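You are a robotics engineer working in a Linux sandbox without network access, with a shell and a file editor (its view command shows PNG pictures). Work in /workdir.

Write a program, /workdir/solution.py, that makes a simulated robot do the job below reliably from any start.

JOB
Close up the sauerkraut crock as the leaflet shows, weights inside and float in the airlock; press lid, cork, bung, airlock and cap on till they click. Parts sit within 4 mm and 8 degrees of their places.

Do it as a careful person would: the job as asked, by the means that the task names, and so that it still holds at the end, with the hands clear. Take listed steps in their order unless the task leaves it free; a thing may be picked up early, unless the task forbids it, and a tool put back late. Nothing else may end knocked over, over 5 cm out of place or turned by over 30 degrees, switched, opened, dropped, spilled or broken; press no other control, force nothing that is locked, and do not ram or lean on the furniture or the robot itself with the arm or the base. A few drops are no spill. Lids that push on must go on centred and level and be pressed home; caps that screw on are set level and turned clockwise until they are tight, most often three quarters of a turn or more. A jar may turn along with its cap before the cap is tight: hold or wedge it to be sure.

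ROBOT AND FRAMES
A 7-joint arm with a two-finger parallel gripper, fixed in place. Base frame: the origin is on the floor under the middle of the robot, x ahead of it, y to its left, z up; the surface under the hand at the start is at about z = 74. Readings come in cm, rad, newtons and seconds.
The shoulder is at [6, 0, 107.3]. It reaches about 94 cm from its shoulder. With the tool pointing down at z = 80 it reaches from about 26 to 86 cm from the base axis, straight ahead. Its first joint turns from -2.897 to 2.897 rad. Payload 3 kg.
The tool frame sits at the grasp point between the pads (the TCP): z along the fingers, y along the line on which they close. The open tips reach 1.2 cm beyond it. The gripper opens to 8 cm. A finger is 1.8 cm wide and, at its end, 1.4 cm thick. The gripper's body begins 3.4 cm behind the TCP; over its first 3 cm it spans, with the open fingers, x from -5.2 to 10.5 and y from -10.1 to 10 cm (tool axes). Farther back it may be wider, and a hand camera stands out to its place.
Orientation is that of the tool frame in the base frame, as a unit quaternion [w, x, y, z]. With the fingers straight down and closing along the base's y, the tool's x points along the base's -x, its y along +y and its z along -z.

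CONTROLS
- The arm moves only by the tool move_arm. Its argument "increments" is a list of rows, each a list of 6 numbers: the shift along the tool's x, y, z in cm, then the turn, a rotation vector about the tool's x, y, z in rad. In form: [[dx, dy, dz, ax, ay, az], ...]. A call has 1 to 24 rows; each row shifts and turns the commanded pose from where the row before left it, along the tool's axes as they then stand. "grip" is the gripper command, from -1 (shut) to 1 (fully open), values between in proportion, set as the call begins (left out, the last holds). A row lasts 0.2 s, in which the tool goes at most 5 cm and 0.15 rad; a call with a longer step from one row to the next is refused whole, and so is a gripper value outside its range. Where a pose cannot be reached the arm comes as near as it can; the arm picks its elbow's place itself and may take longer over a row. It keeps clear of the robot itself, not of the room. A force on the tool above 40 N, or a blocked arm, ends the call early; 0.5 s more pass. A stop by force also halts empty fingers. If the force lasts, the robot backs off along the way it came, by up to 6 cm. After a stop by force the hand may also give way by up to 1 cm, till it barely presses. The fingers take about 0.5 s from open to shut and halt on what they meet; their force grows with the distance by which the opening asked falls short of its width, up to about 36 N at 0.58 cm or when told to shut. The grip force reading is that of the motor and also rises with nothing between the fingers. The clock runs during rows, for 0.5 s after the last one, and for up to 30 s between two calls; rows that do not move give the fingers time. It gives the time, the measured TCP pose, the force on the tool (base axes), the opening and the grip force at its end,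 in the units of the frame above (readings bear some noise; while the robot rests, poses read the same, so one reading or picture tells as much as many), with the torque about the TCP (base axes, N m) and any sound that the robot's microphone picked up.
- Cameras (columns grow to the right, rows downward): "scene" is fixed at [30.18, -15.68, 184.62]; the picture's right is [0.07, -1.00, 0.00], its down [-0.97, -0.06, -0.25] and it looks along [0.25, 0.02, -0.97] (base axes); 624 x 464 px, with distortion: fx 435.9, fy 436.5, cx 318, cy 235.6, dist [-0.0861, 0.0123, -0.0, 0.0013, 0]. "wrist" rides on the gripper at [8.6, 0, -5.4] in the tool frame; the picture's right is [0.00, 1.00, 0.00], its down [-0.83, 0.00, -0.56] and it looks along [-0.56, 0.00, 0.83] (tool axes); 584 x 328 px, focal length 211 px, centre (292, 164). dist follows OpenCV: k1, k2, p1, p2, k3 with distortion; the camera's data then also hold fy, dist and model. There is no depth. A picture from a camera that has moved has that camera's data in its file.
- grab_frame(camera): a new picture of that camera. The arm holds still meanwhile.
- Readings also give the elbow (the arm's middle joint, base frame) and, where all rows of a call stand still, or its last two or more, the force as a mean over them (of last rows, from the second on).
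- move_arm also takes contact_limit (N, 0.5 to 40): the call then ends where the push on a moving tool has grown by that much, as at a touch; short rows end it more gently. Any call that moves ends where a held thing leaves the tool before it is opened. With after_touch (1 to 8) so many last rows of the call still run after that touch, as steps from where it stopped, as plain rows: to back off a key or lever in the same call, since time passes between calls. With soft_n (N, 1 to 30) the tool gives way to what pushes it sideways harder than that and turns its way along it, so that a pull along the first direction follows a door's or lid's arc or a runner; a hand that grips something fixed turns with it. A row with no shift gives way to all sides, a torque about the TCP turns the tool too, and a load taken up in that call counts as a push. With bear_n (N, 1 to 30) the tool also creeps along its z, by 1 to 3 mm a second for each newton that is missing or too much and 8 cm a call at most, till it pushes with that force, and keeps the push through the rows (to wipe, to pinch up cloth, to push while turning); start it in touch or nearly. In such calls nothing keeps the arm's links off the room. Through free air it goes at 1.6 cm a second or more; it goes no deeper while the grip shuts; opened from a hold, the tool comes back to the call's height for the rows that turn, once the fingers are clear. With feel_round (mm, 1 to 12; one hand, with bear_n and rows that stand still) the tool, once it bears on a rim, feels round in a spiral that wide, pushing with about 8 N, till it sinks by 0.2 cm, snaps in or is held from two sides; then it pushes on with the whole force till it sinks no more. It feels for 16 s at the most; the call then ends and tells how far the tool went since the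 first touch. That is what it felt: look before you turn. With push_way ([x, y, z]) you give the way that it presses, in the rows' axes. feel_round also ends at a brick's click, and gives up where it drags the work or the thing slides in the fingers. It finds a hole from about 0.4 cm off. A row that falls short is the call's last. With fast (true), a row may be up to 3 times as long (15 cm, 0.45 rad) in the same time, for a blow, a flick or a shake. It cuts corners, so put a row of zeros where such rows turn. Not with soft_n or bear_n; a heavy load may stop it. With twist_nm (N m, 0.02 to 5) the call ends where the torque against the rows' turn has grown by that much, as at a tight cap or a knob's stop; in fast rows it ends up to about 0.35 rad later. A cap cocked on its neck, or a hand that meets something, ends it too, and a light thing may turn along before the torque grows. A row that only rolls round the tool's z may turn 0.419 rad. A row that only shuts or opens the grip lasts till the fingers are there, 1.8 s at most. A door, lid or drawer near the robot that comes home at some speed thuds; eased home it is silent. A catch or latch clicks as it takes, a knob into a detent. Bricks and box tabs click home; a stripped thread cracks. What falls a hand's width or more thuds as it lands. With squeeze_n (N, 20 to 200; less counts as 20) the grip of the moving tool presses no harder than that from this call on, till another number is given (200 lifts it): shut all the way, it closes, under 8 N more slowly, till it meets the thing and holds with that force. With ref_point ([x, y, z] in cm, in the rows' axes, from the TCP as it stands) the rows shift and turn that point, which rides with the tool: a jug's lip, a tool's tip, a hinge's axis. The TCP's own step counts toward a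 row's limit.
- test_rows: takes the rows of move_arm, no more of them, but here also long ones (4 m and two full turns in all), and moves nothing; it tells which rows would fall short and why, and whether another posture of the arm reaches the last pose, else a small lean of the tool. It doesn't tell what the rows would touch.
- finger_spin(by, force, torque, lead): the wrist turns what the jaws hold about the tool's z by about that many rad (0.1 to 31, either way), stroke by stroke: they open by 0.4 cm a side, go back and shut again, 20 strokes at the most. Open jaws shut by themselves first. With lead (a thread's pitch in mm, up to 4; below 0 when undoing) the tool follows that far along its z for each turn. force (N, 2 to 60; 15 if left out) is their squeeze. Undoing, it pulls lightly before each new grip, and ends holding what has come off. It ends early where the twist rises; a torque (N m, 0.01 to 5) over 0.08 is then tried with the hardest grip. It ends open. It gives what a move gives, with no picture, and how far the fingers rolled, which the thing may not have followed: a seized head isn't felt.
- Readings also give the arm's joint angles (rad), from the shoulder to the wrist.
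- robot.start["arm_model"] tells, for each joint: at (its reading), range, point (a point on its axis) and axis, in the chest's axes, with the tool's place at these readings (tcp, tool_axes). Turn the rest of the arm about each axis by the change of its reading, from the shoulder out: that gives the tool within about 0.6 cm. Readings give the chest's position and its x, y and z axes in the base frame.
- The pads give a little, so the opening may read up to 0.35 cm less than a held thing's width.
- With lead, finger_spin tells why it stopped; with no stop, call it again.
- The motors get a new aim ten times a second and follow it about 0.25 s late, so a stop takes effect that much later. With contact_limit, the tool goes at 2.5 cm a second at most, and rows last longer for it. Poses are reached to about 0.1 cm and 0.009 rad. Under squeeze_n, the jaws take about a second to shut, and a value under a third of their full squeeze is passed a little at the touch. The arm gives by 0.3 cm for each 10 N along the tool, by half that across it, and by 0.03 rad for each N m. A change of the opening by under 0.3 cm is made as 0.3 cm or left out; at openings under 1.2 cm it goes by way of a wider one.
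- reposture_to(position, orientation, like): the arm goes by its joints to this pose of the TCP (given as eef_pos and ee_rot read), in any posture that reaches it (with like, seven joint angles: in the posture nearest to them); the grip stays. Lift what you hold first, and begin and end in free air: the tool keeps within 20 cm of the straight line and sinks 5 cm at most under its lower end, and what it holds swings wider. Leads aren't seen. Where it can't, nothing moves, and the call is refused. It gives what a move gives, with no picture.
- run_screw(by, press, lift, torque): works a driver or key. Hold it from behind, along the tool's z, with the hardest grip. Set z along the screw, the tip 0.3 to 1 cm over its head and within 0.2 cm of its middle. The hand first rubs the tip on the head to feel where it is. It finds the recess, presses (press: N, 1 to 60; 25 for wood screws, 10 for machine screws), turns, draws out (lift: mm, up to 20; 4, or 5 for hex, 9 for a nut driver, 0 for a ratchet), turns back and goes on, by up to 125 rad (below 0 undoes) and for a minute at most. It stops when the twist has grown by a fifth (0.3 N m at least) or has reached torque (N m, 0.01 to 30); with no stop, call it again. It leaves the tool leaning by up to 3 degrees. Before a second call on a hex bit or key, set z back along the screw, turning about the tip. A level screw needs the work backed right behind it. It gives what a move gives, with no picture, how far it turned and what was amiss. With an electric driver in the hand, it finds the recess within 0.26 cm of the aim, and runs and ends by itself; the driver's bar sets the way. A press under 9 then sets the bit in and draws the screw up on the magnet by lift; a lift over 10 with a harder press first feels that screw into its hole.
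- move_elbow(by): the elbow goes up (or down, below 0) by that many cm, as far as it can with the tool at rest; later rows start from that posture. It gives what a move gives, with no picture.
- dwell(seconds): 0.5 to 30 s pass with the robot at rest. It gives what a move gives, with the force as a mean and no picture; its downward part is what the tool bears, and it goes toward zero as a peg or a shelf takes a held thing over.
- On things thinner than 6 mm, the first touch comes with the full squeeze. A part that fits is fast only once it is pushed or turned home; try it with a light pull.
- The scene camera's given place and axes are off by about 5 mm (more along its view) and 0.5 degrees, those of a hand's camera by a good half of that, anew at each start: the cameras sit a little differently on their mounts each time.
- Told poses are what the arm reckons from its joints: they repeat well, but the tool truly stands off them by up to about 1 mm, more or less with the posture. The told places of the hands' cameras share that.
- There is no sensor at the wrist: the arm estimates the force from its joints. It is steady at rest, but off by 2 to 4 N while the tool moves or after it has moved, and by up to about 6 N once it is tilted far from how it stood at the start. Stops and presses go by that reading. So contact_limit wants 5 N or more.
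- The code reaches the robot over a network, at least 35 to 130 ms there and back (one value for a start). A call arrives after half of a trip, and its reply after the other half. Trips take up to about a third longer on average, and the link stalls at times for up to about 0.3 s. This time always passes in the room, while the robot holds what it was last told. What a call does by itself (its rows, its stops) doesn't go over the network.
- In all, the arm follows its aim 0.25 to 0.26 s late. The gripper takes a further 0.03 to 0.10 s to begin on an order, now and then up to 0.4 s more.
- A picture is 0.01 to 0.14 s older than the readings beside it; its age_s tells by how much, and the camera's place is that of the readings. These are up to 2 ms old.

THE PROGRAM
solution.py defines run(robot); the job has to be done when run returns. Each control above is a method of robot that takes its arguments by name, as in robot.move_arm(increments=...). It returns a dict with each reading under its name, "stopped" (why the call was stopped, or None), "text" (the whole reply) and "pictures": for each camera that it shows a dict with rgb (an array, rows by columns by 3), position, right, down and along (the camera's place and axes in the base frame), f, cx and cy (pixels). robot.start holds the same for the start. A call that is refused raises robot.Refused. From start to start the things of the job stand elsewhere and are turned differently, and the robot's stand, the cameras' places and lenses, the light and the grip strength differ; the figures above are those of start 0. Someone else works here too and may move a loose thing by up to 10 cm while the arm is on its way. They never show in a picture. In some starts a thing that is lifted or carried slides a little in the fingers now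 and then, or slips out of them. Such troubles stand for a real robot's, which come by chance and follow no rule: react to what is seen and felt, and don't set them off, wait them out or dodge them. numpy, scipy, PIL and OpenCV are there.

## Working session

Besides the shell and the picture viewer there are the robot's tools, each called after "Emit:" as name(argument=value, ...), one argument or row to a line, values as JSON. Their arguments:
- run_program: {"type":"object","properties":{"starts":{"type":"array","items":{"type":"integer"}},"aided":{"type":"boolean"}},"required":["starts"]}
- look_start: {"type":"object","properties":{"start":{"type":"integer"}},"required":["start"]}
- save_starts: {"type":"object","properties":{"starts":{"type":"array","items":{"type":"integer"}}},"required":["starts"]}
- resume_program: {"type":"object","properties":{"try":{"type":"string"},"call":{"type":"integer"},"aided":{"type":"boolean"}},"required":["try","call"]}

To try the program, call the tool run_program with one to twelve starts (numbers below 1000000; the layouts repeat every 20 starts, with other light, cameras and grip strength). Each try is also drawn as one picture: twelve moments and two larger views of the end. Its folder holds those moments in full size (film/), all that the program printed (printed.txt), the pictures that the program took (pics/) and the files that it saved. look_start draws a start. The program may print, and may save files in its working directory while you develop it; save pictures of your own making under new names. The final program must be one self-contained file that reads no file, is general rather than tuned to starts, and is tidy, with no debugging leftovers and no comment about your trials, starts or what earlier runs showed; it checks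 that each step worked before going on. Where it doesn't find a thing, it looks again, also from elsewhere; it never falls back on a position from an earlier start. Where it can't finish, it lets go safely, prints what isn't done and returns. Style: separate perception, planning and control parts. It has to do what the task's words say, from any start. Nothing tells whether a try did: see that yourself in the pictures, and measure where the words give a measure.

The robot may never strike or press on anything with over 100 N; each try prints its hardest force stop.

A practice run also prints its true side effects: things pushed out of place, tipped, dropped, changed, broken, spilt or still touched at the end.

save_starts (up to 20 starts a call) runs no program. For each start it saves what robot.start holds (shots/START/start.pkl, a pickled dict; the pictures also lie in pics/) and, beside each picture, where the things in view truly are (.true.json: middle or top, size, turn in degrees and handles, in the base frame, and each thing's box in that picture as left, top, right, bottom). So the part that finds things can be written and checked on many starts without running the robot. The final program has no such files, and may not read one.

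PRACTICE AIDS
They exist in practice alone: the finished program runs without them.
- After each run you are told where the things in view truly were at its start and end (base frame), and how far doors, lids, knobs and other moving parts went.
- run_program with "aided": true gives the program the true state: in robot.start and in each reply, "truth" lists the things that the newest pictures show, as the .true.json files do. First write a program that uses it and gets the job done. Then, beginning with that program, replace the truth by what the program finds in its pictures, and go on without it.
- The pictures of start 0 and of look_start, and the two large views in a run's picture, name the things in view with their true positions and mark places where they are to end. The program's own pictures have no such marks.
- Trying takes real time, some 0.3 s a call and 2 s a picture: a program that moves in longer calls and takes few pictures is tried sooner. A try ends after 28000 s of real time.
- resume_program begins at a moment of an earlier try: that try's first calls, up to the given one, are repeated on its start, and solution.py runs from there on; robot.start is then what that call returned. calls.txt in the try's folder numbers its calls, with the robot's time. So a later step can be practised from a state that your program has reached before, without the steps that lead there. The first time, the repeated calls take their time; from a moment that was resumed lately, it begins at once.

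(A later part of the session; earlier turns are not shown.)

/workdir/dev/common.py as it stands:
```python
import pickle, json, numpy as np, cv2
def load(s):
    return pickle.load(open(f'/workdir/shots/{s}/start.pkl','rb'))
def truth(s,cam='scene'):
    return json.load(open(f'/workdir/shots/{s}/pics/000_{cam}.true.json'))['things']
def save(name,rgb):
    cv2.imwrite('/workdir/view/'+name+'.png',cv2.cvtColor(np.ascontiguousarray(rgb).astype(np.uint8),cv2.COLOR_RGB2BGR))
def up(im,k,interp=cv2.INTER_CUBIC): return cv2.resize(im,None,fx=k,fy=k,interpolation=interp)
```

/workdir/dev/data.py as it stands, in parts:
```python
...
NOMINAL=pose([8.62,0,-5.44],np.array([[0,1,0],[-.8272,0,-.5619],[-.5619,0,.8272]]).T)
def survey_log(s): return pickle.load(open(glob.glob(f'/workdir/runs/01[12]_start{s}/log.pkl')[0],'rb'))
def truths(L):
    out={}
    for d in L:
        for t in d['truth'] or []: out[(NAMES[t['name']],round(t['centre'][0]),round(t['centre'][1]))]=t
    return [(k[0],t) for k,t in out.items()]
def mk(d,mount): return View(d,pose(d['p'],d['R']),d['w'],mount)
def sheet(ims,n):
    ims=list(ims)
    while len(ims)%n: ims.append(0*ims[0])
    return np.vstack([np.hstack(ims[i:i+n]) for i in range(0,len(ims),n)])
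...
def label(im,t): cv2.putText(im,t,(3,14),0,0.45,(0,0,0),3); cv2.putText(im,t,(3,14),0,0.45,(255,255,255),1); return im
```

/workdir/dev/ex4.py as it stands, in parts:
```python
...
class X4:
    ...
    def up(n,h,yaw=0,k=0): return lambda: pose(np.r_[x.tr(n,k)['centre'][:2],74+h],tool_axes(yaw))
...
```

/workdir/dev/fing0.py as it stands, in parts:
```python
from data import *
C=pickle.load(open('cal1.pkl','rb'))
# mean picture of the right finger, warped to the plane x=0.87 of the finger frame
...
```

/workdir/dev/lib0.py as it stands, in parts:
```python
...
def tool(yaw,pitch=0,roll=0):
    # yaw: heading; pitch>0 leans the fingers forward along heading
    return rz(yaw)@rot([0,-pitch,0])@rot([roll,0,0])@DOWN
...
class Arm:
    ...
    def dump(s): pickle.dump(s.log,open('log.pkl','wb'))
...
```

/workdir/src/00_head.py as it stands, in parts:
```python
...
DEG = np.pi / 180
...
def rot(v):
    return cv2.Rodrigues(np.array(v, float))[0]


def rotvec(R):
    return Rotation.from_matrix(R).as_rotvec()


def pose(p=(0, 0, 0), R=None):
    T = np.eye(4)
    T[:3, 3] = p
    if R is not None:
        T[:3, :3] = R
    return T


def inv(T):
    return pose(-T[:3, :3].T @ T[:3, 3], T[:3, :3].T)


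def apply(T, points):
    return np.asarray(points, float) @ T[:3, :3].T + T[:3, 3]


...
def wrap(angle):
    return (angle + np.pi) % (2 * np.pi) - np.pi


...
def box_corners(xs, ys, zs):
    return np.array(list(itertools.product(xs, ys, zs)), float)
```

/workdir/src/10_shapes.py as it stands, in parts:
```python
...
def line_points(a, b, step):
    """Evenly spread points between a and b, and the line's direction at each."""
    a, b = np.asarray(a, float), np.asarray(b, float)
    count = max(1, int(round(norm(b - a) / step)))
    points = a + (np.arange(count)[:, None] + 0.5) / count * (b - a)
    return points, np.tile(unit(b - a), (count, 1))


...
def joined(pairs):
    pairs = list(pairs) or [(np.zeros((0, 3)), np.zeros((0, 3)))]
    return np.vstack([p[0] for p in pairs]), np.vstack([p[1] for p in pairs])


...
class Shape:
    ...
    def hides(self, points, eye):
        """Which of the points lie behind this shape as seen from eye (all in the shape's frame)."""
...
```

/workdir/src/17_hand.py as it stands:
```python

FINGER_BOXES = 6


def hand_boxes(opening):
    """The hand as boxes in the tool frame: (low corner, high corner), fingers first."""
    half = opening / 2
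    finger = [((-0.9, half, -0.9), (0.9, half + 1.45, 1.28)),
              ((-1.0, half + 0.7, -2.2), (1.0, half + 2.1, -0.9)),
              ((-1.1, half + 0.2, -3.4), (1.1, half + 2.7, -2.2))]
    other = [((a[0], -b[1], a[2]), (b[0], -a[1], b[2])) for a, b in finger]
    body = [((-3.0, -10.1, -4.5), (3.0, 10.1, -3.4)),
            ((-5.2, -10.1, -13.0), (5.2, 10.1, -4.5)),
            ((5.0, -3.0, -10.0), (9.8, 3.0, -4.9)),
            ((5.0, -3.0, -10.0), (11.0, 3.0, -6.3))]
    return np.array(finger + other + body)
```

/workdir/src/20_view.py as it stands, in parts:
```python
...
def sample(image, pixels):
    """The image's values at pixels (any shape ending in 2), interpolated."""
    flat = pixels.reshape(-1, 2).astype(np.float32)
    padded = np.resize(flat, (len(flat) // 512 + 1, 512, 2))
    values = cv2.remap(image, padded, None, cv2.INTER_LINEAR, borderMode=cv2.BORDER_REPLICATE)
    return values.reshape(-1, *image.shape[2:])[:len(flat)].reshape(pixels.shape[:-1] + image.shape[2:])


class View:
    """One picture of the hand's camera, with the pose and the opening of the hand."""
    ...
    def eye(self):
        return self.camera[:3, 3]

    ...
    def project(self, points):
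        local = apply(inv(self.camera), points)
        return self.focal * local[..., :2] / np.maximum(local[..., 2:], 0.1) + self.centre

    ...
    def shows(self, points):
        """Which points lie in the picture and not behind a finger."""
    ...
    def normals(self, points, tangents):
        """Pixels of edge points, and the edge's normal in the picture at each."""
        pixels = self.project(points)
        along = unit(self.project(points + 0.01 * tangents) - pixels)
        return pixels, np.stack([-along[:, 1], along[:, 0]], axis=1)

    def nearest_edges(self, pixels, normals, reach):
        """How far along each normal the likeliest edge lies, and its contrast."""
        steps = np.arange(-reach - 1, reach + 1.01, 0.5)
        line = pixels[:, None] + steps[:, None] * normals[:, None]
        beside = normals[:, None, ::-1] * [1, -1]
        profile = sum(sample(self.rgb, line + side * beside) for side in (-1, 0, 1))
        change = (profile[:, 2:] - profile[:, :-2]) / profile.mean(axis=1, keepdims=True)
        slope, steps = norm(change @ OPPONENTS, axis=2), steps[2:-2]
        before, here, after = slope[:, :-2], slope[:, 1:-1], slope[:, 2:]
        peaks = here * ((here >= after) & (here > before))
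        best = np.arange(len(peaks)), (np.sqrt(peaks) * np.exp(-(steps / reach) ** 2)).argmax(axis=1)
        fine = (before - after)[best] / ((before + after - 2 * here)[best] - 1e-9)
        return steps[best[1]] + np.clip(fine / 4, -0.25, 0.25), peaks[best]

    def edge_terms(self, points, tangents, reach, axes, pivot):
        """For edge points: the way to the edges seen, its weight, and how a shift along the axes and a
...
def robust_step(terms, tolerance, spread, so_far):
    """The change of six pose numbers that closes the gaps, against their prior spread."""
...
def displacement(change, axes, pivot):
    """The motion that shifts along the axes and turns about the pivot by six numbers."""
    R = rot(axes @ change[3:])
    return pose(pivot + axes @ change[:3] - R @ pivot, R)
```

View /workdir/view/t.png

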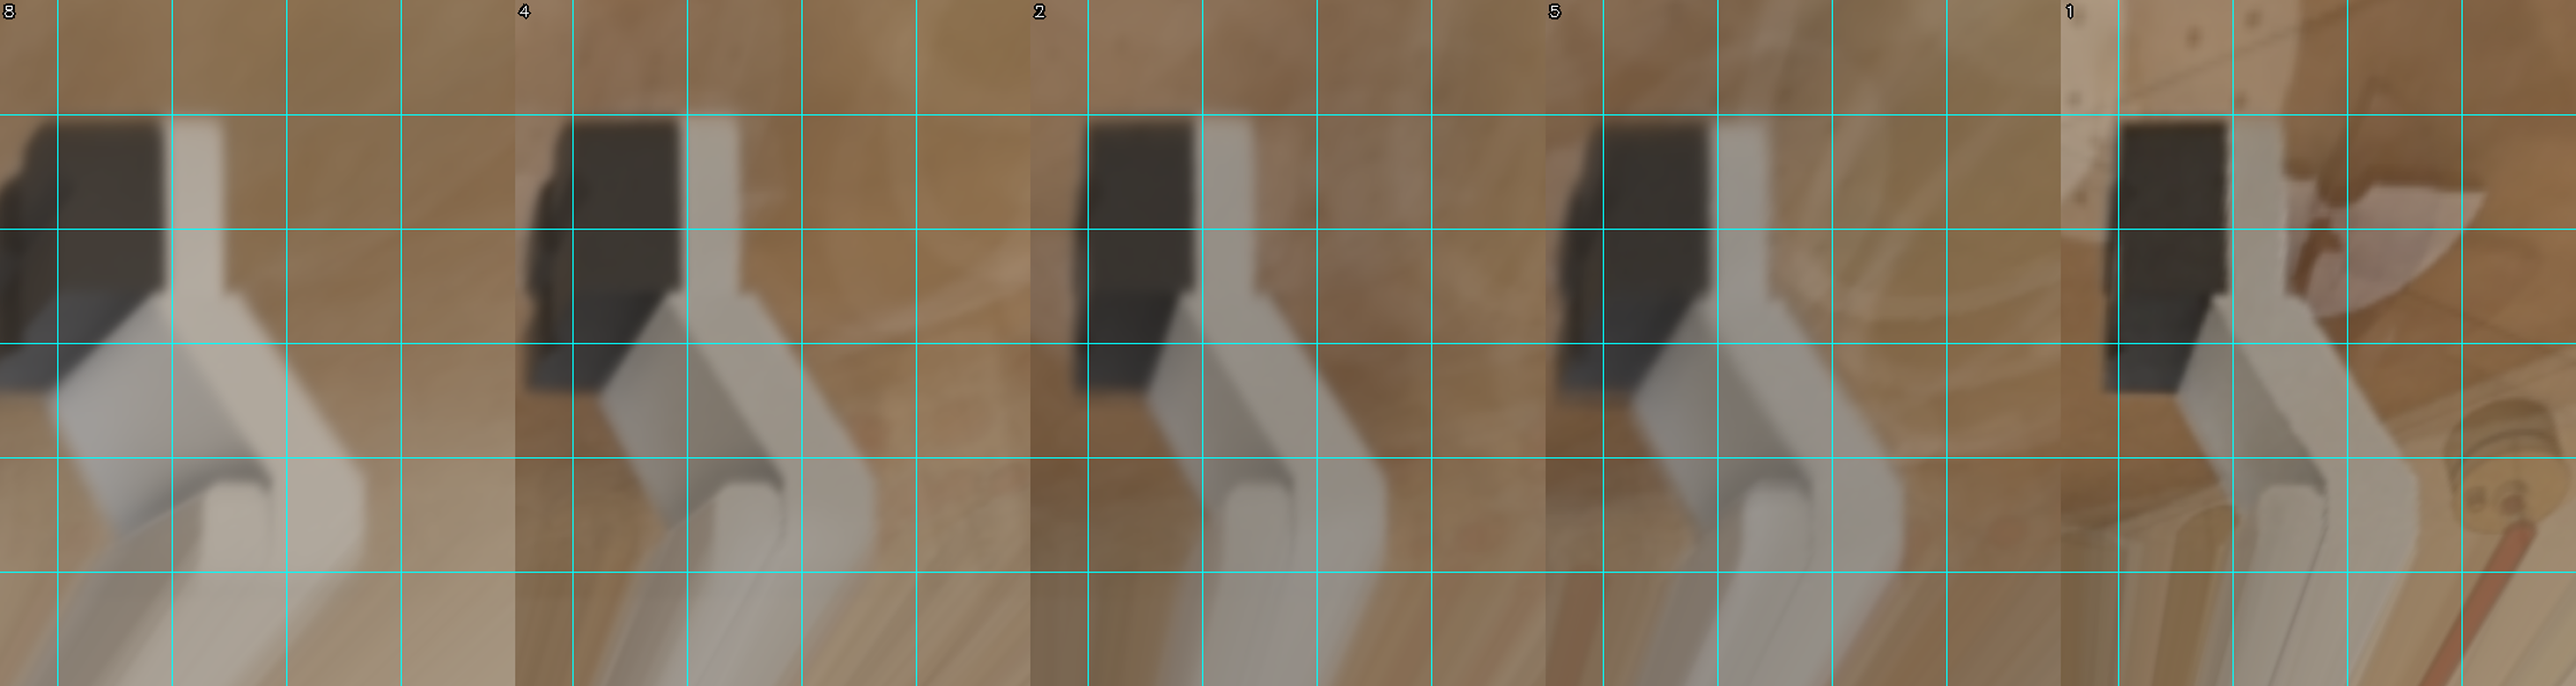

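```bash
cd /workdir/dev && cat > fing1.py <<'E'
from data import *
C=pickle.load(open('cal1.pkl','rb'))
SEG=np.array([[(0.87,0.2,0.95),(0.87,0.8,0.95)],[(0.87,1.08,0.95),(0.87,1.3,0.95)],[(0.87,0.94,0.8),(0.87,0.94,-0.4)],[(0.87,1.44,0.8),(0.87,1.44,-0.4)],
 [(0.65,0.85,-0.57),(-0.65,0.85,-0.57)],[(-0.87,0.2,-0.57),(-0.87,0.7,-0.57)],[(0.87,1.7,-0.72),(0.87,2.55,-2.0)],[(-0.87,1.0,-0.8),(-0.87,1.8,-1.9)]])
V={s:[View(d,np.eye(4),d['w'],C[s][0]) for d in survey_log(s) if d['tag']!='cal'][:7] for s in range(20)}
for vs in V.values():
    for v in vs: v.grain=v.colour=None
def pts(seg,w,sg):
    p,t=line_points(*seg,0.1); m=np.array([1,sg,1]); return (p+[0,w/2,0])*m,t*m
def fitseg(reach):
    for i,seg in enumerate(SEG):
        G=[];W=[];J=[]
        for s in V:
            for v in V[s]:
                for sg in (1,-1):
                    p,t=pts(seg,v.opening,sg); g,w,j=v.edge_terms(p,t,reach,np.diag([1.,sg,1]),np.zeros(3)); a=((np.arange(len(p))+.5)/len(p))[:,None]
                    G.append(g);W.append(w);J.append(np.c_[j[:,:3],j[:,:3]*(a-.5)])
        G,W,J=np.concatenate(G),np.concatenate(W),np.vstack(J); x=np.zeros(6)
        if i in(0,1,5): J[:,3:]=0
        J[:,3]=0 if i not in (4,) else J[:,3]
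        for k in range(8):
            tr=W/(1+((G-J@x)/(reach/3))**2); x=np.linalg.solve((J.T*tr)@J+np.eye(6)*np.array([3e3 if i not in(0,1,5,7) else 1e6,1e3,1e3,1e3,1e3,1e4]),(J.T*tr)@G)
        SEG[i]+=[x[:3]-x[3:]/2,x[:3]+x[3:]/2]
        print(i,SEG[i].ravel(),'res %.2f w %.2f'%(np.median(np.abs(G-J@x)[W>.5]),W.mean()))
def calib(vs,M0):
    M=M0.copy(); tot=np.zeros(6); spread=np.r_[.4,.4,.4,.005,.005,.005]
    for reach in (3,2,2):
        terms=[]
        for v in vs:
            v.camera=M
            p,t=joined(pts(seg,v.opening,sg) for seg in SEG for sg in(1,-1)); terms.append(v.edge_terms(p,t,reach,np.eye(3),np.zeros(3)))
        x=robust_step(terms,reach/3,spread,tot); tot+=x; M=inv(displacement(x,np.eye(3),np.zeros(3)))@M
    return M
for r in (3,2,2): fitseg(r); print()
for it in range(2):
    E=[]
    for s in V:
        M0=C[s][0]; M=calib(V[s],M0); D=M@inv(M0); E.append(np.r_[D[:3,3],np.degrees(rotvec(D[:3,:3]))])
        for v in V[s]: v.camera=M
    E=np.array(E); print('mean',E.mean(0),'std',E.std(0)); 
    if it==0: fitseg(2)
print(E); print(np.round(SEG,2).tolist())
E
time python fing1.py
```

```text
0 [0.87  0.2   0.958 0.87  0.8   0.958] res 0.50 w 1.00
1 [0.87  1.08  0.979 0.87  1.3   0.979] res 0.50 w 0.98
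2 [ 0.889  0.93   0.8    0.889  0.938 -0.4  ] res 0.39 w 1.00
3 [ 0.879  1.435  0.8    0.879  1.443 -0.4  ] res 0.41 w 0.98
4 [ 0.65   0.805 -0.593 -0.65   0.799 -0.596] res 0.47 w 0.97
5 [-0.87   0.2   -0.559 -0.87   0.7   -0.559] res 0.64 w 0.98
6 [ 0.94   1.643 -0.764  0.94   2.474 -2.045] res 0.57 w 0.96
7 [-0.87   0.882 -0.854 -0.87   1.781 -1.946] res 0.59 w 0.33

0 [0.87  0.2   0.959 0.87  0.8   0.959] res 0.45 w 0.95
1 [0.87  1.08  0.982 0.87  1.3   0.982] res 0.46 w 0.93
2 [ 0.892  0.93   0.8    0.892  0.938 -0.4  ] res 0.38 w 0.99
3 [ 0.88   1.434  0.8    0.88   1.442 -0.4  ] res 0.41 w 0.98
4 [ 0.65   0.803 -0.593 -0.65   0.797 -0.597] res 0.45 w 0.94
5 [-0.87   0.2   -0.558 -0.87   0.7   -0.558] res 0.56 w 0.95
6 [ 0.952  1.636 -0.768  0.952  2.466 -2.05 ] res 0.54 w 0.93
7 [-0.87   0.878 -0.879 -0.87   1.716 -1.977] res 0.68 w 0.49

0 [0.87  0.2   0.959 0.87  0.8   0.959] res 0.45 w 0.95
1 [0.87  1.08  0.982 0.87  1.3   0.982] res 0.48 w 0.93
2 [ 0.892  0.929  0.8    0.892  0.938 -0.4  ] res 0.38 w 0.99
3 [ 0.88   1.434  0.8    0.88   1.442 -0.4  ] res 0.41 w 0.98
4 [ 0.65   0.804 -0.593 -0.65   0.797 -0.597] res 0.45 w 0.94
5 [-0.87   0.2   -0.558 -0.87   0.7   -0.558] res 0.56 w 0.95
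6 [ 0.955  1.634 -0.769  0.955  2.465 -2.051] res 0.54 w 0.93
7 [-0.871  0.907 -0.899 -0.871  1.622 -2.006] res 0.58 w 0.64

mean [ 0.006 -0.006  0.004  0.021  0.094 -0.006] std [0.026 0.029 0.059 0.071 0.112 0.088]
0 [0.87  0.2   0.957 0.87  0.8   0.957] res 0.12 w 1.00
1 [0.87  1.08  0.981 0.87  1.3   0.981] res 0.16 w 0.98
2 [ 0.896  0.927  0.8    0.896  0.935 -0.4  ] res 0.12 w 1.00
3 [ 0.886  1.434  0.8    0.886  1.443 -0.4  ] res 0.16 w 0.98
4 [ 0.65   0.798 -0.598 -0.65   0.793 -0.601] res 0.09 w 1.00
5 [-0.87   0.2   -0.555 -0.87   0.7   -0.555] res 0.14 w 1.00
6 [ 0.963  1.634 -0.771  0.963  2.46  -2.052] res 0.11 w 0.97
7 [-0.872  0.945 -0.909 -0.872  1.541 -2.024] res 0.23 w 0.90
mean [ 0.008 -0.006  0.003  0.019  0.072 -0.001] std [0.026 0.029 0.059 0.069 0.112 0.088]
[[-0.019  0.013  0.006  0.028  0.028  0.007]
 [ 0.025 -0.081 -0.079 -0.181  0.313 -0.06 ]
 [-0.04   0.047  0.093  0.159  0.107 -0.265]
 [ 0.063  0.052 -0.088  0.109  0.346  0.052]
 [ 0.002  0.012  0.026  0.039 -0.012 -0.004]
 [-0.012  0.013  0.022  0.039  0.006 -0.02 ]
 [ 0.007 -0.004 -0.013  0.059  0.111 -0.121]
 [-0.019 -0.008 -0.041  0.008  0.163  0.03 ]
 [ 0.007 -0.006  0.019  0.012  0.041  0.168]
 [-0.004 -0.014  0.011  0.021  0.111  0.043]
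 [ 0.01  -0.031 -0.001  0.004  0.005 -0.01 ]
 [ 0.028 -0.033 -0.083 -0.028 -0.055  0.076]
 [ 0.025  0.012  0.074  0.1   -0.035  0.015]
 [-0.007 -0.017 -0.003  0.016  0.098  0.084]
 [ 0.019 -0.009 -0.027  0.051  0.216 -0.006]
 [ 0.002 -0.05   0.163 -0.083  0.076 -0.113]
 [-0.007  0.002  0.052  0.051 -0.047  0.07 ]
 [-0.013  0.007 -0.024 -0.001  0.023  0.045]
 [ 0.015 -0.013 -0.022 -0.032 -0.023 -0.006]
 [ 0.068 -0.008 -0.018  0.009 -0.035 -0.008]]
[[[0.87, 0.2, 0.96], [0.87, 0.8, 0.96]], [[0.87, 1.08, 0.98], [0.87, 1.3, 0.98]], [[0.9, 0.93, 0.8], [0.9, 0.93, -0.4]], [[0.89, 1.43, 0.8], [0.89, 1.44, -0.4]], [[0.65, 0.8, -0.6], [-0.65, 0.79, -0.6]], [[-0.87, 0.2, -0.55], [-0.87, 0.7, -0.55]], [[0.96, 1.63, -0.77], [0.96, 2.46, -2.05]], [[-0.87, 0.95, -0.91], [-0.87, 1.54, -2.02]]]
real	0m8.675s
user	0m7.858s
sys	0m0.947s
```

```bash
cd /workdir && cat >> src/17_hand.py <<'E'
# Sharp edges of a finger that the hand's camera sees, with y counted from the pad's face.
FINGER_EDGES = np.array([[(0.87, 0.2, 0.957), (0.87, 0.8, 0.957)], [(0.87, 1.08, 0.98), (0.87, 1.3, 0.98)],
                         [(0.896, 0.927, 0.8), (0.896, 0.935, -0.4)], [(0.886, 1.434, 0.8), (0.886, 1.443, -0.4)],
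                         [(0.65, 0.798, -0.6), (-0.65, 0.793, -0.6)], [(-0.87, 0.2, -0.555), (-0.87, 0.7, -0.555)],
                         [(0.963, 1.634, -0.771), (0.963, 2.46, -2.052)]])


def finger_edges(opening):
    return joined(line_points(*((ends + opening / 2 * Y) * [1, side, 1]), 0.1)
                  for ends in FINGER_EDGES for side in (1, -1))

E
python - <<'E'
s=open('/workdir/src/20_view.py').read()
s=s.replace('''    def nearest_edges(''','''    def agreement(self, points, tangents, offsets):
        """For each offset, how well the shifted edge points lie along edges of the picture, summed."""
        nx, ny = self.normals(points, tangents)[1].T
        found = sample(self.grain, self.project(points + offsets[:, None]))
        return found[..., 0] @ (nx * nx - ny * ny) + found[..., 1] @ (2 * nx * ny)

    def nearest_edges(''')
s+='''
def grid(*ranges):
    """Offsets from (half width, step) for x, y and z."""
    return box_corners(*(step * np.arange(-round(half / step), round(half / step) + 1) for half, step in ranges))


def calibrate(views, mount):
    """The camera's true place on the hand, from where the views show the fingers."""
    edges = [joined([(apply(v.tool, p), t @ v.tool[:3, :3].T)]) for v in views for p, t in [finger_edges(v.opening)]]
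    offsets = grid((1.2, 0.1), (0.9, 0.1), (1.2, 0.1))
    fits = sum(v.agreement(p[::2], t[::2], offsets @ v.tool[:3, :3].T) for v, (p, t) in zip(views[:3], edges))
    change = np.r_[offsets[fits.argmax()], 0, 0, 0]
    spread = np.array([0.4, 0.4, 0.4, 0.005, 0.005, 0.005])
    for reach in (4, 3, 2, 2, 0):
        true_mount = inv(displacement(change, np.eye(3), np.zeros(3))) @ mount
        for view in views:
            view.camera = view.tool @ true_mount
        if reach:
            terms = [v.edge_terms(p, t, reach, v.tool[:3, :3], v.tool[:3, 3]) for v, (p, t) in zip(views, edges)]
            change += robust_step(terms, reach / 3, spread, change)
    return true_mount

'''
open('/workdir/src/20_view.py','w').write(s)
E
cat > dev/col0.py <<'E'
from data import *
C=pickle.load(open('cal1.pkl','rb'))
def lying(n,c,head):
    a,h=(5*DEG,0.93) if n=='cork' else (0,1.8)
    R=rot(head*Z)@rot((np.pi/2-a)*Y); return pose(np.r_[c[:2],74+h]-R@SHAPES[n].middle,R)
out={}
for s in range(20):
    L=survey_log(s); V=[mk(d,NOMINAL) for d in L if d['tag'] in('start','survey')]
    t0=time.time(); M=calibrate(V,NOMINAL); D=M@inv(C[s][0]); th=C[s][1]
    for n,t in truths(L):
        if n in('cork','airlock'):
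            if t['tilt']<10: th.append([n,pose(np.r_[t['centre'][:2],74])]); continue
            best=[]
            for h in np.arange(0,360,4)*DEG:
                T=lying(n,t['centre'],h); sc=0
                for v in V:
                    if not v.shows(T[None,:3,3])[0]: continue
                    p,tt=SHAPES[n].edges(apply(inv(T),v.eye),0.3); sc=sc+v.agreement(apply(T,p),tt@T[:3,:3].T,grid((.1,.1),(.1,.1),(0,1)))
                best.append((sc.max(),h))
            h=max(best)[1]; th.append([n,lying(n,t['centre'],h)]); print('   ',n,'head-yaw',round(np.degrees(wrap(h-np.radians(t['yaw'])))),end='')
    print(s,D[:3,3],np.degrees(rotvec(D[:3,:3])),round(time.time()-t0,1),flush=True); out[s]=(M,th)
pickle.dump(out,open('gt.pkl','wb'))
E
cd dev; python col0.py
```

```text
    cork head-yaw 177    airlock head-yaw 920 [-0.018  0.013  0.005] [ 0.041 -0.095 -0.007] 1.2
    cork head-yaw 176    airlock head-yaw 881 [ 0.028 -0.082 -0.083] [-0.184  0.413 -0.058] 1.0
    cork head-yaw 176    airlock head-yaw 882 [-0.047  0.048  0.099] [ 0.141  0.054 -0.329] 1.0
    cork head-yaw -177    airlock head-yaw 883 [ 0.068  0.052 -0.095] [0.158 0.336 0.046] 1.0
    cork head-yaw 177    airlock head-yaw 904 [-0.017  0.012  0.041] [ 0.065 -0.082 -0.027] 1.3
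    cork head-yaw -179    airlock head-yaw 905 [-0.017  0.014  0.026] [ 0.025 -0.059 -0.056] 1.3
    cork head-yaw 178    airlock head-yaw 906 [ 0.015 -0.004 -0.02 ] [ 0.061  0.152 -0.134] 1.4
    cork head-yaw -1787 [-0.021 -0.008 -0.039] [ 0.004  0.16  -0.028] 0.6
    cork head-yaw -179    airlock head-yaw 888 [ 0.005 -0.007  0.02 ] [ 0.036 -0.044  0.158] 1.0
    cork head-yaw 179    airlock head-yaw 909 [-0.006 -0.013  0.011] [0.022 0.106 0.001] 1.0
    cork head-yaw 179    airlock head-yaw 8810 [ 0.014 -0.031 -0.003] [ 0.017 -0.016  0.006] 0.9
    cork head-yaw -178    airlock head-yaw 9211 [ 0.022 -0.032 -0.08 ] [-0.022 -0.177  0.063] 1.0
    cork head-yaw 173    airlock head-yaw 9112 [0.021 0.012 0.075] [ 0.141 -0.182  0.024] 1.1
    cork head-yaw -177    airlock head-yaw 9013 [-0.03  -0.019  0.014] [ 0.064 -0.01   0.097] 1.2
    cork head-yaw -177    airlock head-yaw 8914 [ 0.017 -0.008 -0.026] [ 0.011  0.13  -0.104] 1.1
    cork head-yaw -178    airlock head-yaw 9015 [ 0.004 -0.049  0.159] [-0.068  0.015 -0.101] 1.1
    cork head-yaw -178    airlock head-yaw 8916 [-0.014  0.003  0.058] [ 0.028 -0.026 -0.01 ] 1.0
    cork head-yaw 179    airlock head-yaw 9017 [-0.011  0.007 -0.024] [-0.034 -0.028 -0.009] 1.2
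    cork head-yaw -180    airlock head-yaw 9218 [ 0.007 -0.013 -0.018] [-0.004 -0.221  0.007] 0.9
    cork head-yaw -178    airlock head-yaw 9019 [ 0.064 -0.008 -0.015] [-0.    -0.033 -0.036] 0.9
```

```bash
cd /workdir
cat > dev/col1.py <<'E'
from data import *
GT=pickle.load(open('gt.pkl','rb'))
D={}
for s in range(20):
    M,th=GT[s]; V=[mk(d,M) for d in survey_log(s) if d['tag'] in('survey','cal')]
    cs=np.array([T[:2,3] for n,T in th]); hull=cv2.convexHull(cs.astype('f4'))
    g=box_corners(np.arange(-10,100,1.),np.arange(-70,100,1.),[74]); g=g[[cv2.pointPolygonTest(hull,tuple(p[:2]),False)>0 for p in g]]
    refs=[]
    for v in V:
        p=g[v.shows(g)]
        for n,T in th: p=p[~SHAPES[n].hides(apply(inv(T),p),apply(inv(T),v.eye))] if n in('crock','lid','plate') else p
        c=sample(v.colour,v.project(p)); ref=np.median(c,0); refs.append(ref); D.setdefault('table',[]).append((c-ref)[::6])
        for n,T in th:
            S=SHAPES[n]; e=apply(inv(T),v.eye); p=S.points[~S.hides(S.points,e)]; p=apply(T,p); p=p[v.shows(p)]
            if len(p)<.3*len(S.points): continue
            if n!='crock':
                Tc=[T for n,T in th if n=='crock'][0]; p=p[~SHAPES['crock'].hides(apply(inv(Tc),p),apply(inv(Tc),v.eye))]
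            if len(p)<10: continue
            uv=v.project(p); h=cv2.convexHull(uv.astype('f4')); uv=uv[np.random.permutation(len(uv))[:80]]; uv=uv[[cv2.pointPolygonTest(h,tuple(u),True)>1.5 for u in uv]]
            if len(uv): D.setdefault(n,[]).append(sample(v.colour,uv)-ref)
    print(s,np.mean(refs,0),np.std(refs,0))
D={k:np.vstack(v) for k,v in D.items()}; pickle.dump(D,open('colours.pkl','wb'))
ims=[]
for k,c in D.items():
    print(k,len(c),np.percentile(c,[5,50,95],axis=0).T.ravel())
    row=[]
    for (i,j,ri,rj) in ((1,2,(-1,1.6),(-.8,.5)),(0,1,(-1.3,1.3),(-1,1.6))):
        H=np.histogram2d(c[:,j],c[:,i],bins=(75,75),range=(rj,ri))[0]; im=cv2.applyColorMap((255*(H/H.max())**.35).astype('u1')[::-1],cv2.COLORMAP_INFERNO)[...,::-1]
        im=up(im,3,0).copy(); cv2.circle(im,(int(-ri[0]/(ri[1]-ri[0])*225),int(225+rj[0]/(rj[1]-rj[0])*225)),3,(0,255,255),1); row.append(label(im,k+' '+'lab'[i]+'lab'[j]))
    ims.append(np.hstack(row))
save('t',sheet(ims,4))
E
cd dev; python col1.py
```

```text
0 [4.551 0.403 0.331] [0.044 0.006 0.007]
1 [4.636 0.403 0.324] [0.05  0.006 0.01 ]
2 [4.429 0.311 0.304] [0.075 0.009 0.013]
3 [4.618 0.372 0.321] [0.075 0.007 0.012]
4 [4.727 0.409 0.348] [0.097 0.01  0.018]
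5 [4.549 0.403 0.324] [0.082 0.013 0.016]
6 [4.476 0.44  0.329] [0.059 0.01  0.014]
7 [4.772 0.415 0.406] [0.069 0.005 0.01 ]
8 [4.688 0.315 0.3  ] [0.049 0.01  0.009]
9 [4.599 0.329 0.313] [0.071 0.007 0.009]
10 [4.528 0.365 0.31 ] [0.048 0.014 0.018]
11 [4.42  0.447 0.361] [0.044 0.006 0.009]
12 [4.663 0.348 0.338] [0.063 0.006 0.012]
13 [4.494 0.378 0.375] [0.072 0.007 0.008]
14 [4.478 0.422 0.338] [0.063 0.003 0.005]
15 [4.432 0.385 0.354] [0.084 0.011 0.014]
16 [4.515 0.373 0.313] [0.036 0.008 0.011]
17 [4.481 0.384 0.326] [0.061 0.005 0.007]
18 [4.542 0.389 0.352] [0.046 0.006 0.007]
19 [4.519 0.385 0.33 ] [0.05  0.008 0.011]
table 38888 [-0.358  0.     0.201 -0.061 -0.     0.045 -0.101  0.     0.042]
crock 7654 [-0.275  0.114  0.563 -0.4   -0.28  -0.042 -0.208 -0.073  0.016]
plate 8364 [ 0.363  0.671  0.842 -0.361 -0.333 -0.294 -0.317 -0.286 -0.241]
weight 13796 [-0.908 -0.407  0.14  -0.24   0.09   0.222 -0.34  -0.059  0.08 ]
lid 9392 [-0.657  0.48   0.663 -0.23  -0.19  -0.11  -0.129 -0.081 -0.004]
bung 4347 [-0.888 -0.397  0.001  0.533  0.666  0.841 -0.12  -0.037  0.052]
cap 5703 [-0.682 -0.152  0.113  0.467  0.977  1.231 -0.349 -0.236 -0.065]
cork 3608 [-0.318  0.082  0.41  -0.098 -0.043  0.029 -0.033  0.019  0.091]
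float 5668 [ 0.188  0.74   0.897 -0.374 -0.325 -0.225 -0.321 -0.286 -0.207]
stand 7141 [-1.002 -0.417 -0.237 -0.061  0.031  0.155 -0.222 -0.124  0.034]
airlock 6075 [ 0.081  0.346  0.604 -0.501 -0.386 -0.181 -0.36  -0.303 -0.179]
```

View /workdir/view/t.png

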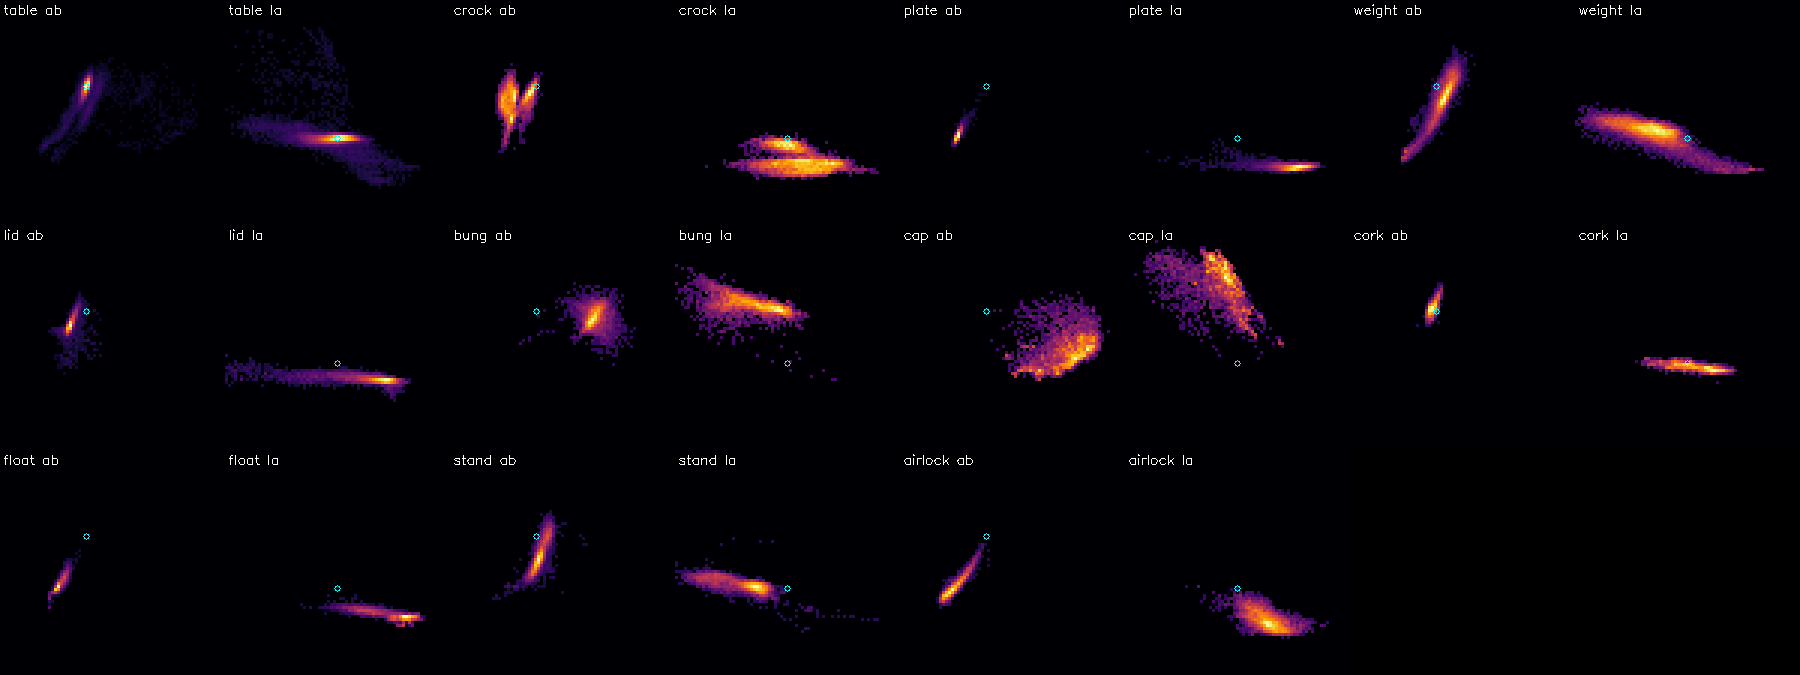

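```bash
cd /workdir/dev && cat > leaf0.py <<'E'
from data import *
GT=pickle.load(open('gt.pkl','rb'))
ims=[]
for s in (2,4,5,10,13,16,19):
    L=survey_log(s); t=[t for n,t in truths(L) if n=='leaflet'][0]; print(t)
    T=pose(np.r_[t['centre'][:2],74],rot(np.radians(t['yaw']+90)*Z))
    tri=[(-9.65,0),(3.3,26.5),(9.65,0)]
    P=np.vstack([line_points((a,-21,b),(a,21,b),1)[0] for a,b in tri]+[line_points((tri[i][0],y,tri[i][1]),(tri[i+1][0],y,tri[i+1][1]),1)[0] for i in(0,1) for y in(-21,21)])
    P=apply(T,P); V=[mk(d,GT[s][0]) for d in L]; V.sort(key=lambda v:-v.shows(P).sum())
    for v in V[:2]:
        im=np.clip(v.rgb-15,0,255).astype('u1').copy()
        for u in v.project(P[v.shows(P)]): cv2.circle(im,tuple(int(x) for x in np.round(u)),1,(0,255,255),-1)
        ims.append(im)
save('t',sheet(ims[:12],3))
E
python leaf0.py
```

```text
{'name': 'leaflet', 'centre': [93.1, -22.3, 87.3], 'size': [42.0, 19.3, 26.5], 'yaw': -90.0, 'tilt': 0, 'foot_top_z': [74.0, 100.5]}
{'name': 'leaflet', 'centre': [94.2, -4.8, 87.3], 'size': [42.0, 19.3, 26.5], 'yaw': -81.0, 'tilt': 0, 'foot_top_z': [74.0, 100.5]}
{'name': 'leaflet', 'centre': [92.4, -25.4, 87.3], 'size': [42.0, 19.3, 26.5], 'yaw': -98.0, 'tilt': 0, 'foot_top_z': [74.0, 100.5]}
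{'name': 'leaflet', 'centre': [98.9, 35.0, 87.3], 'size': [42.0, 19.3, 26.5], 'yaw': -41.0, 'tilt': 0, 'foot_top_z': [74.0, 100.5]}
{'name': 'leaflet', 'centre': [94.1, -20.3, 87.3], 'size': [42.0, 19.3, 26.5], 'yaw': -97.0, 'tilt': 0, 'foot_top_z': [74.0, 100.5]}
{'name': 'leaflet', 'centre': [92.5, -31.3, 87.3], 'size': [42.0, 19.3, 26.5], 'yaw': -83.0, 'tilt': 0, 'foot_top_z': [74.0, 100.5]}
{'name': 'leaflet', 'centre': [93.2, -16.6, 87.3], 'size': [42.0, 19.3, 26.5], 'yaw': -91.0, 'tilt': 0, 'foot_top_z': [74.0, 100.5]}
```

View /workdir/view/t.png

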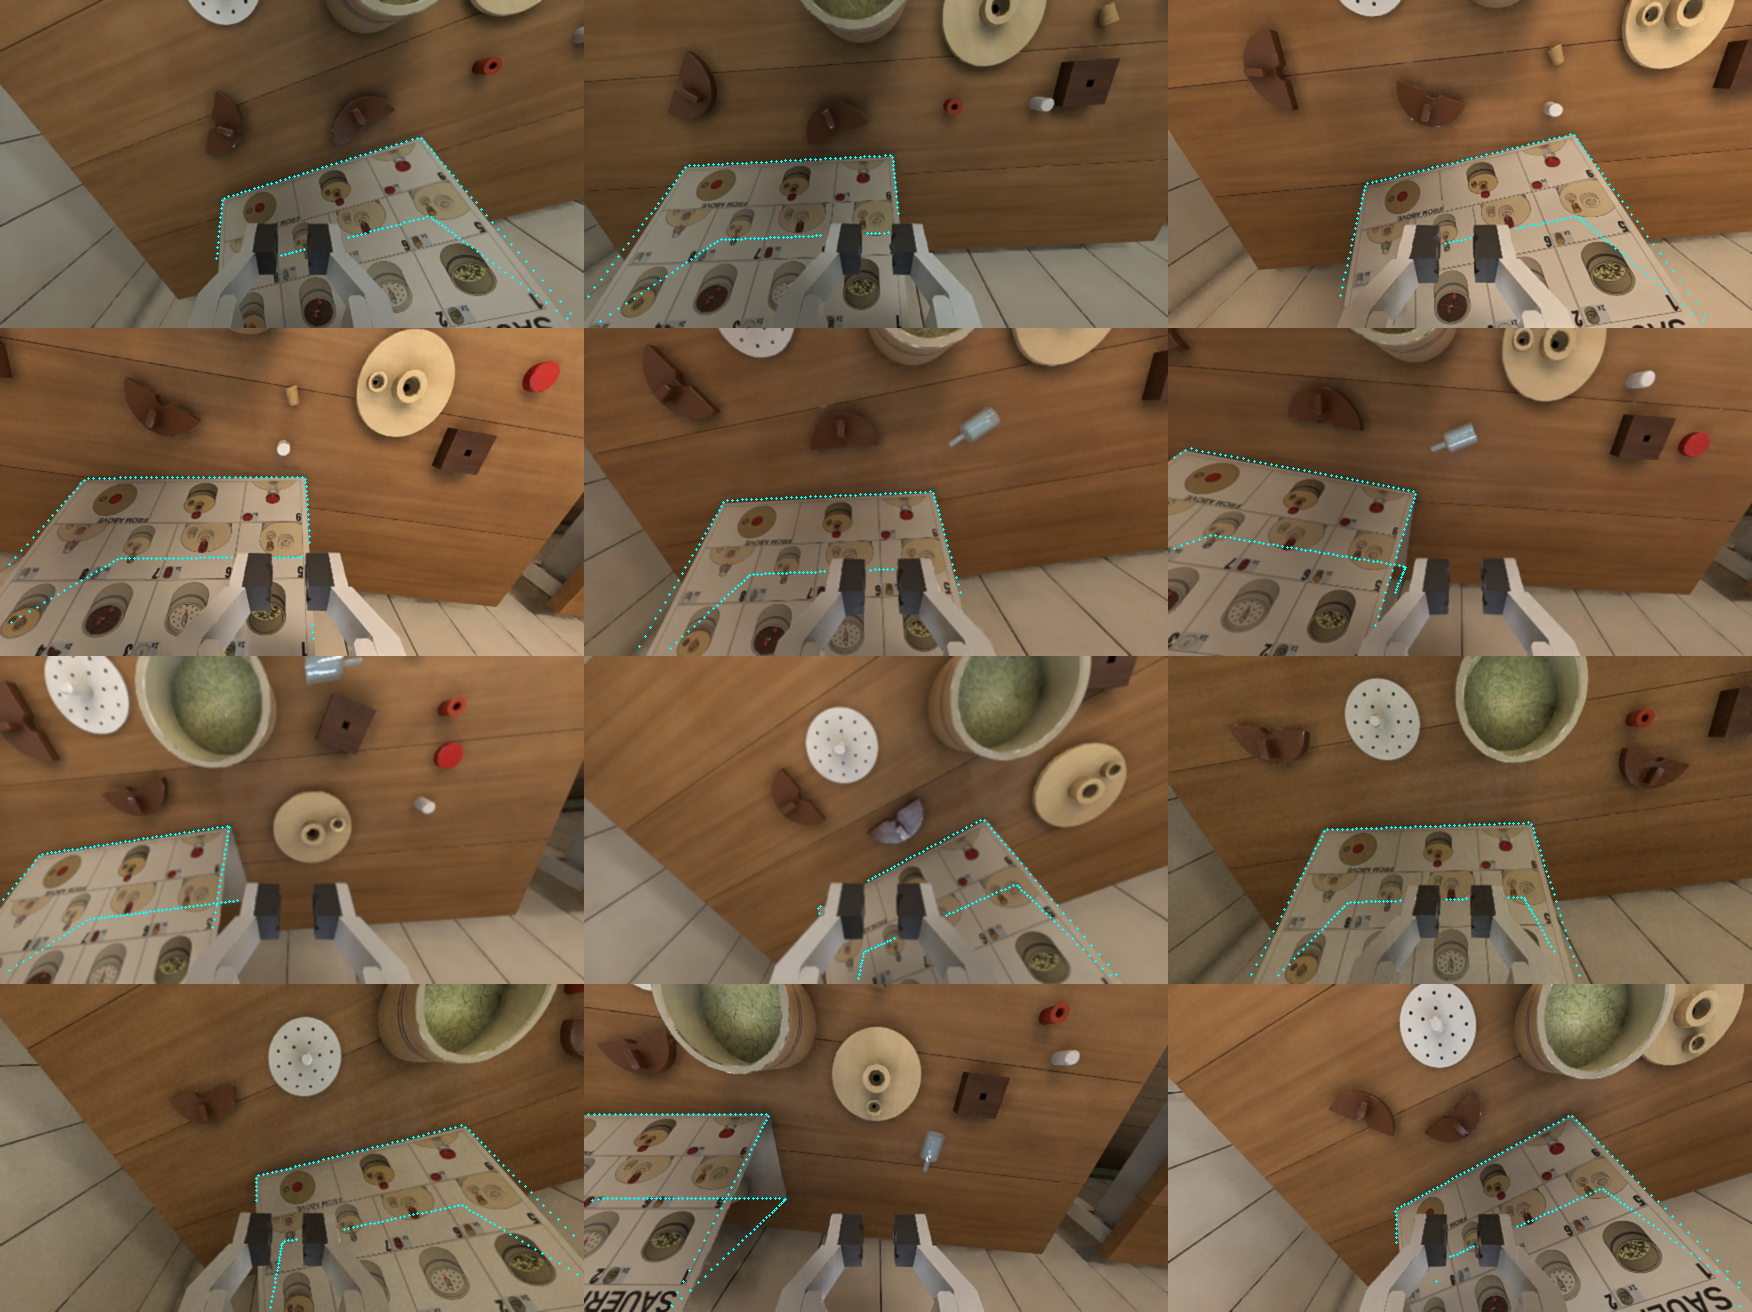

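```bash
cd /workdir/dev && cat > leaf1.py <<'E'
from data import *
GT=pickle.load(open('gt.pkl','rb')); xs=np.arange(2,10,.5); tot=0*xs
for s in (2,4,5,10,13,16,19):
    L=survey_log(s); t=[t for n,t in truths(L) if n=='leaflet'][0]
    T=pose(np.r_[t['centre'][:2],74],rot(np.radians(t['yaw']+90)*Z))
    for d in L:
        v=mk(d,GT[s][0])
        for i,x in enumerate(xs):
            p,tt=joined(line_points((-9.65,y,0),(x,y,26.5),.5) for y in(-21,21)); p=apply(T,p); tt=tt@T[:3,:3].T; ok=v.shows(p)
            if ok.sum()>5: tot[i]+=v.agreement(p[ok],tt[ok],np.zeros((1,3)))[0]
print(np.c_[xs,tot].T)
E
python leaf1.py
```

```text
[[   2.       2.5      3.       3.5      4.       4.5      5.       5.5      6.       6.5      7.       7.5      8.       8.5      9.       9.5  ]
 [1439.795 1527.441 1650.177 1735.428 1857.177 1957.801 2064.045 2076.213 1971.973 1751.877 1576.77  1427.018 1319.982 1208.113 1142.299 1066.438]]
```

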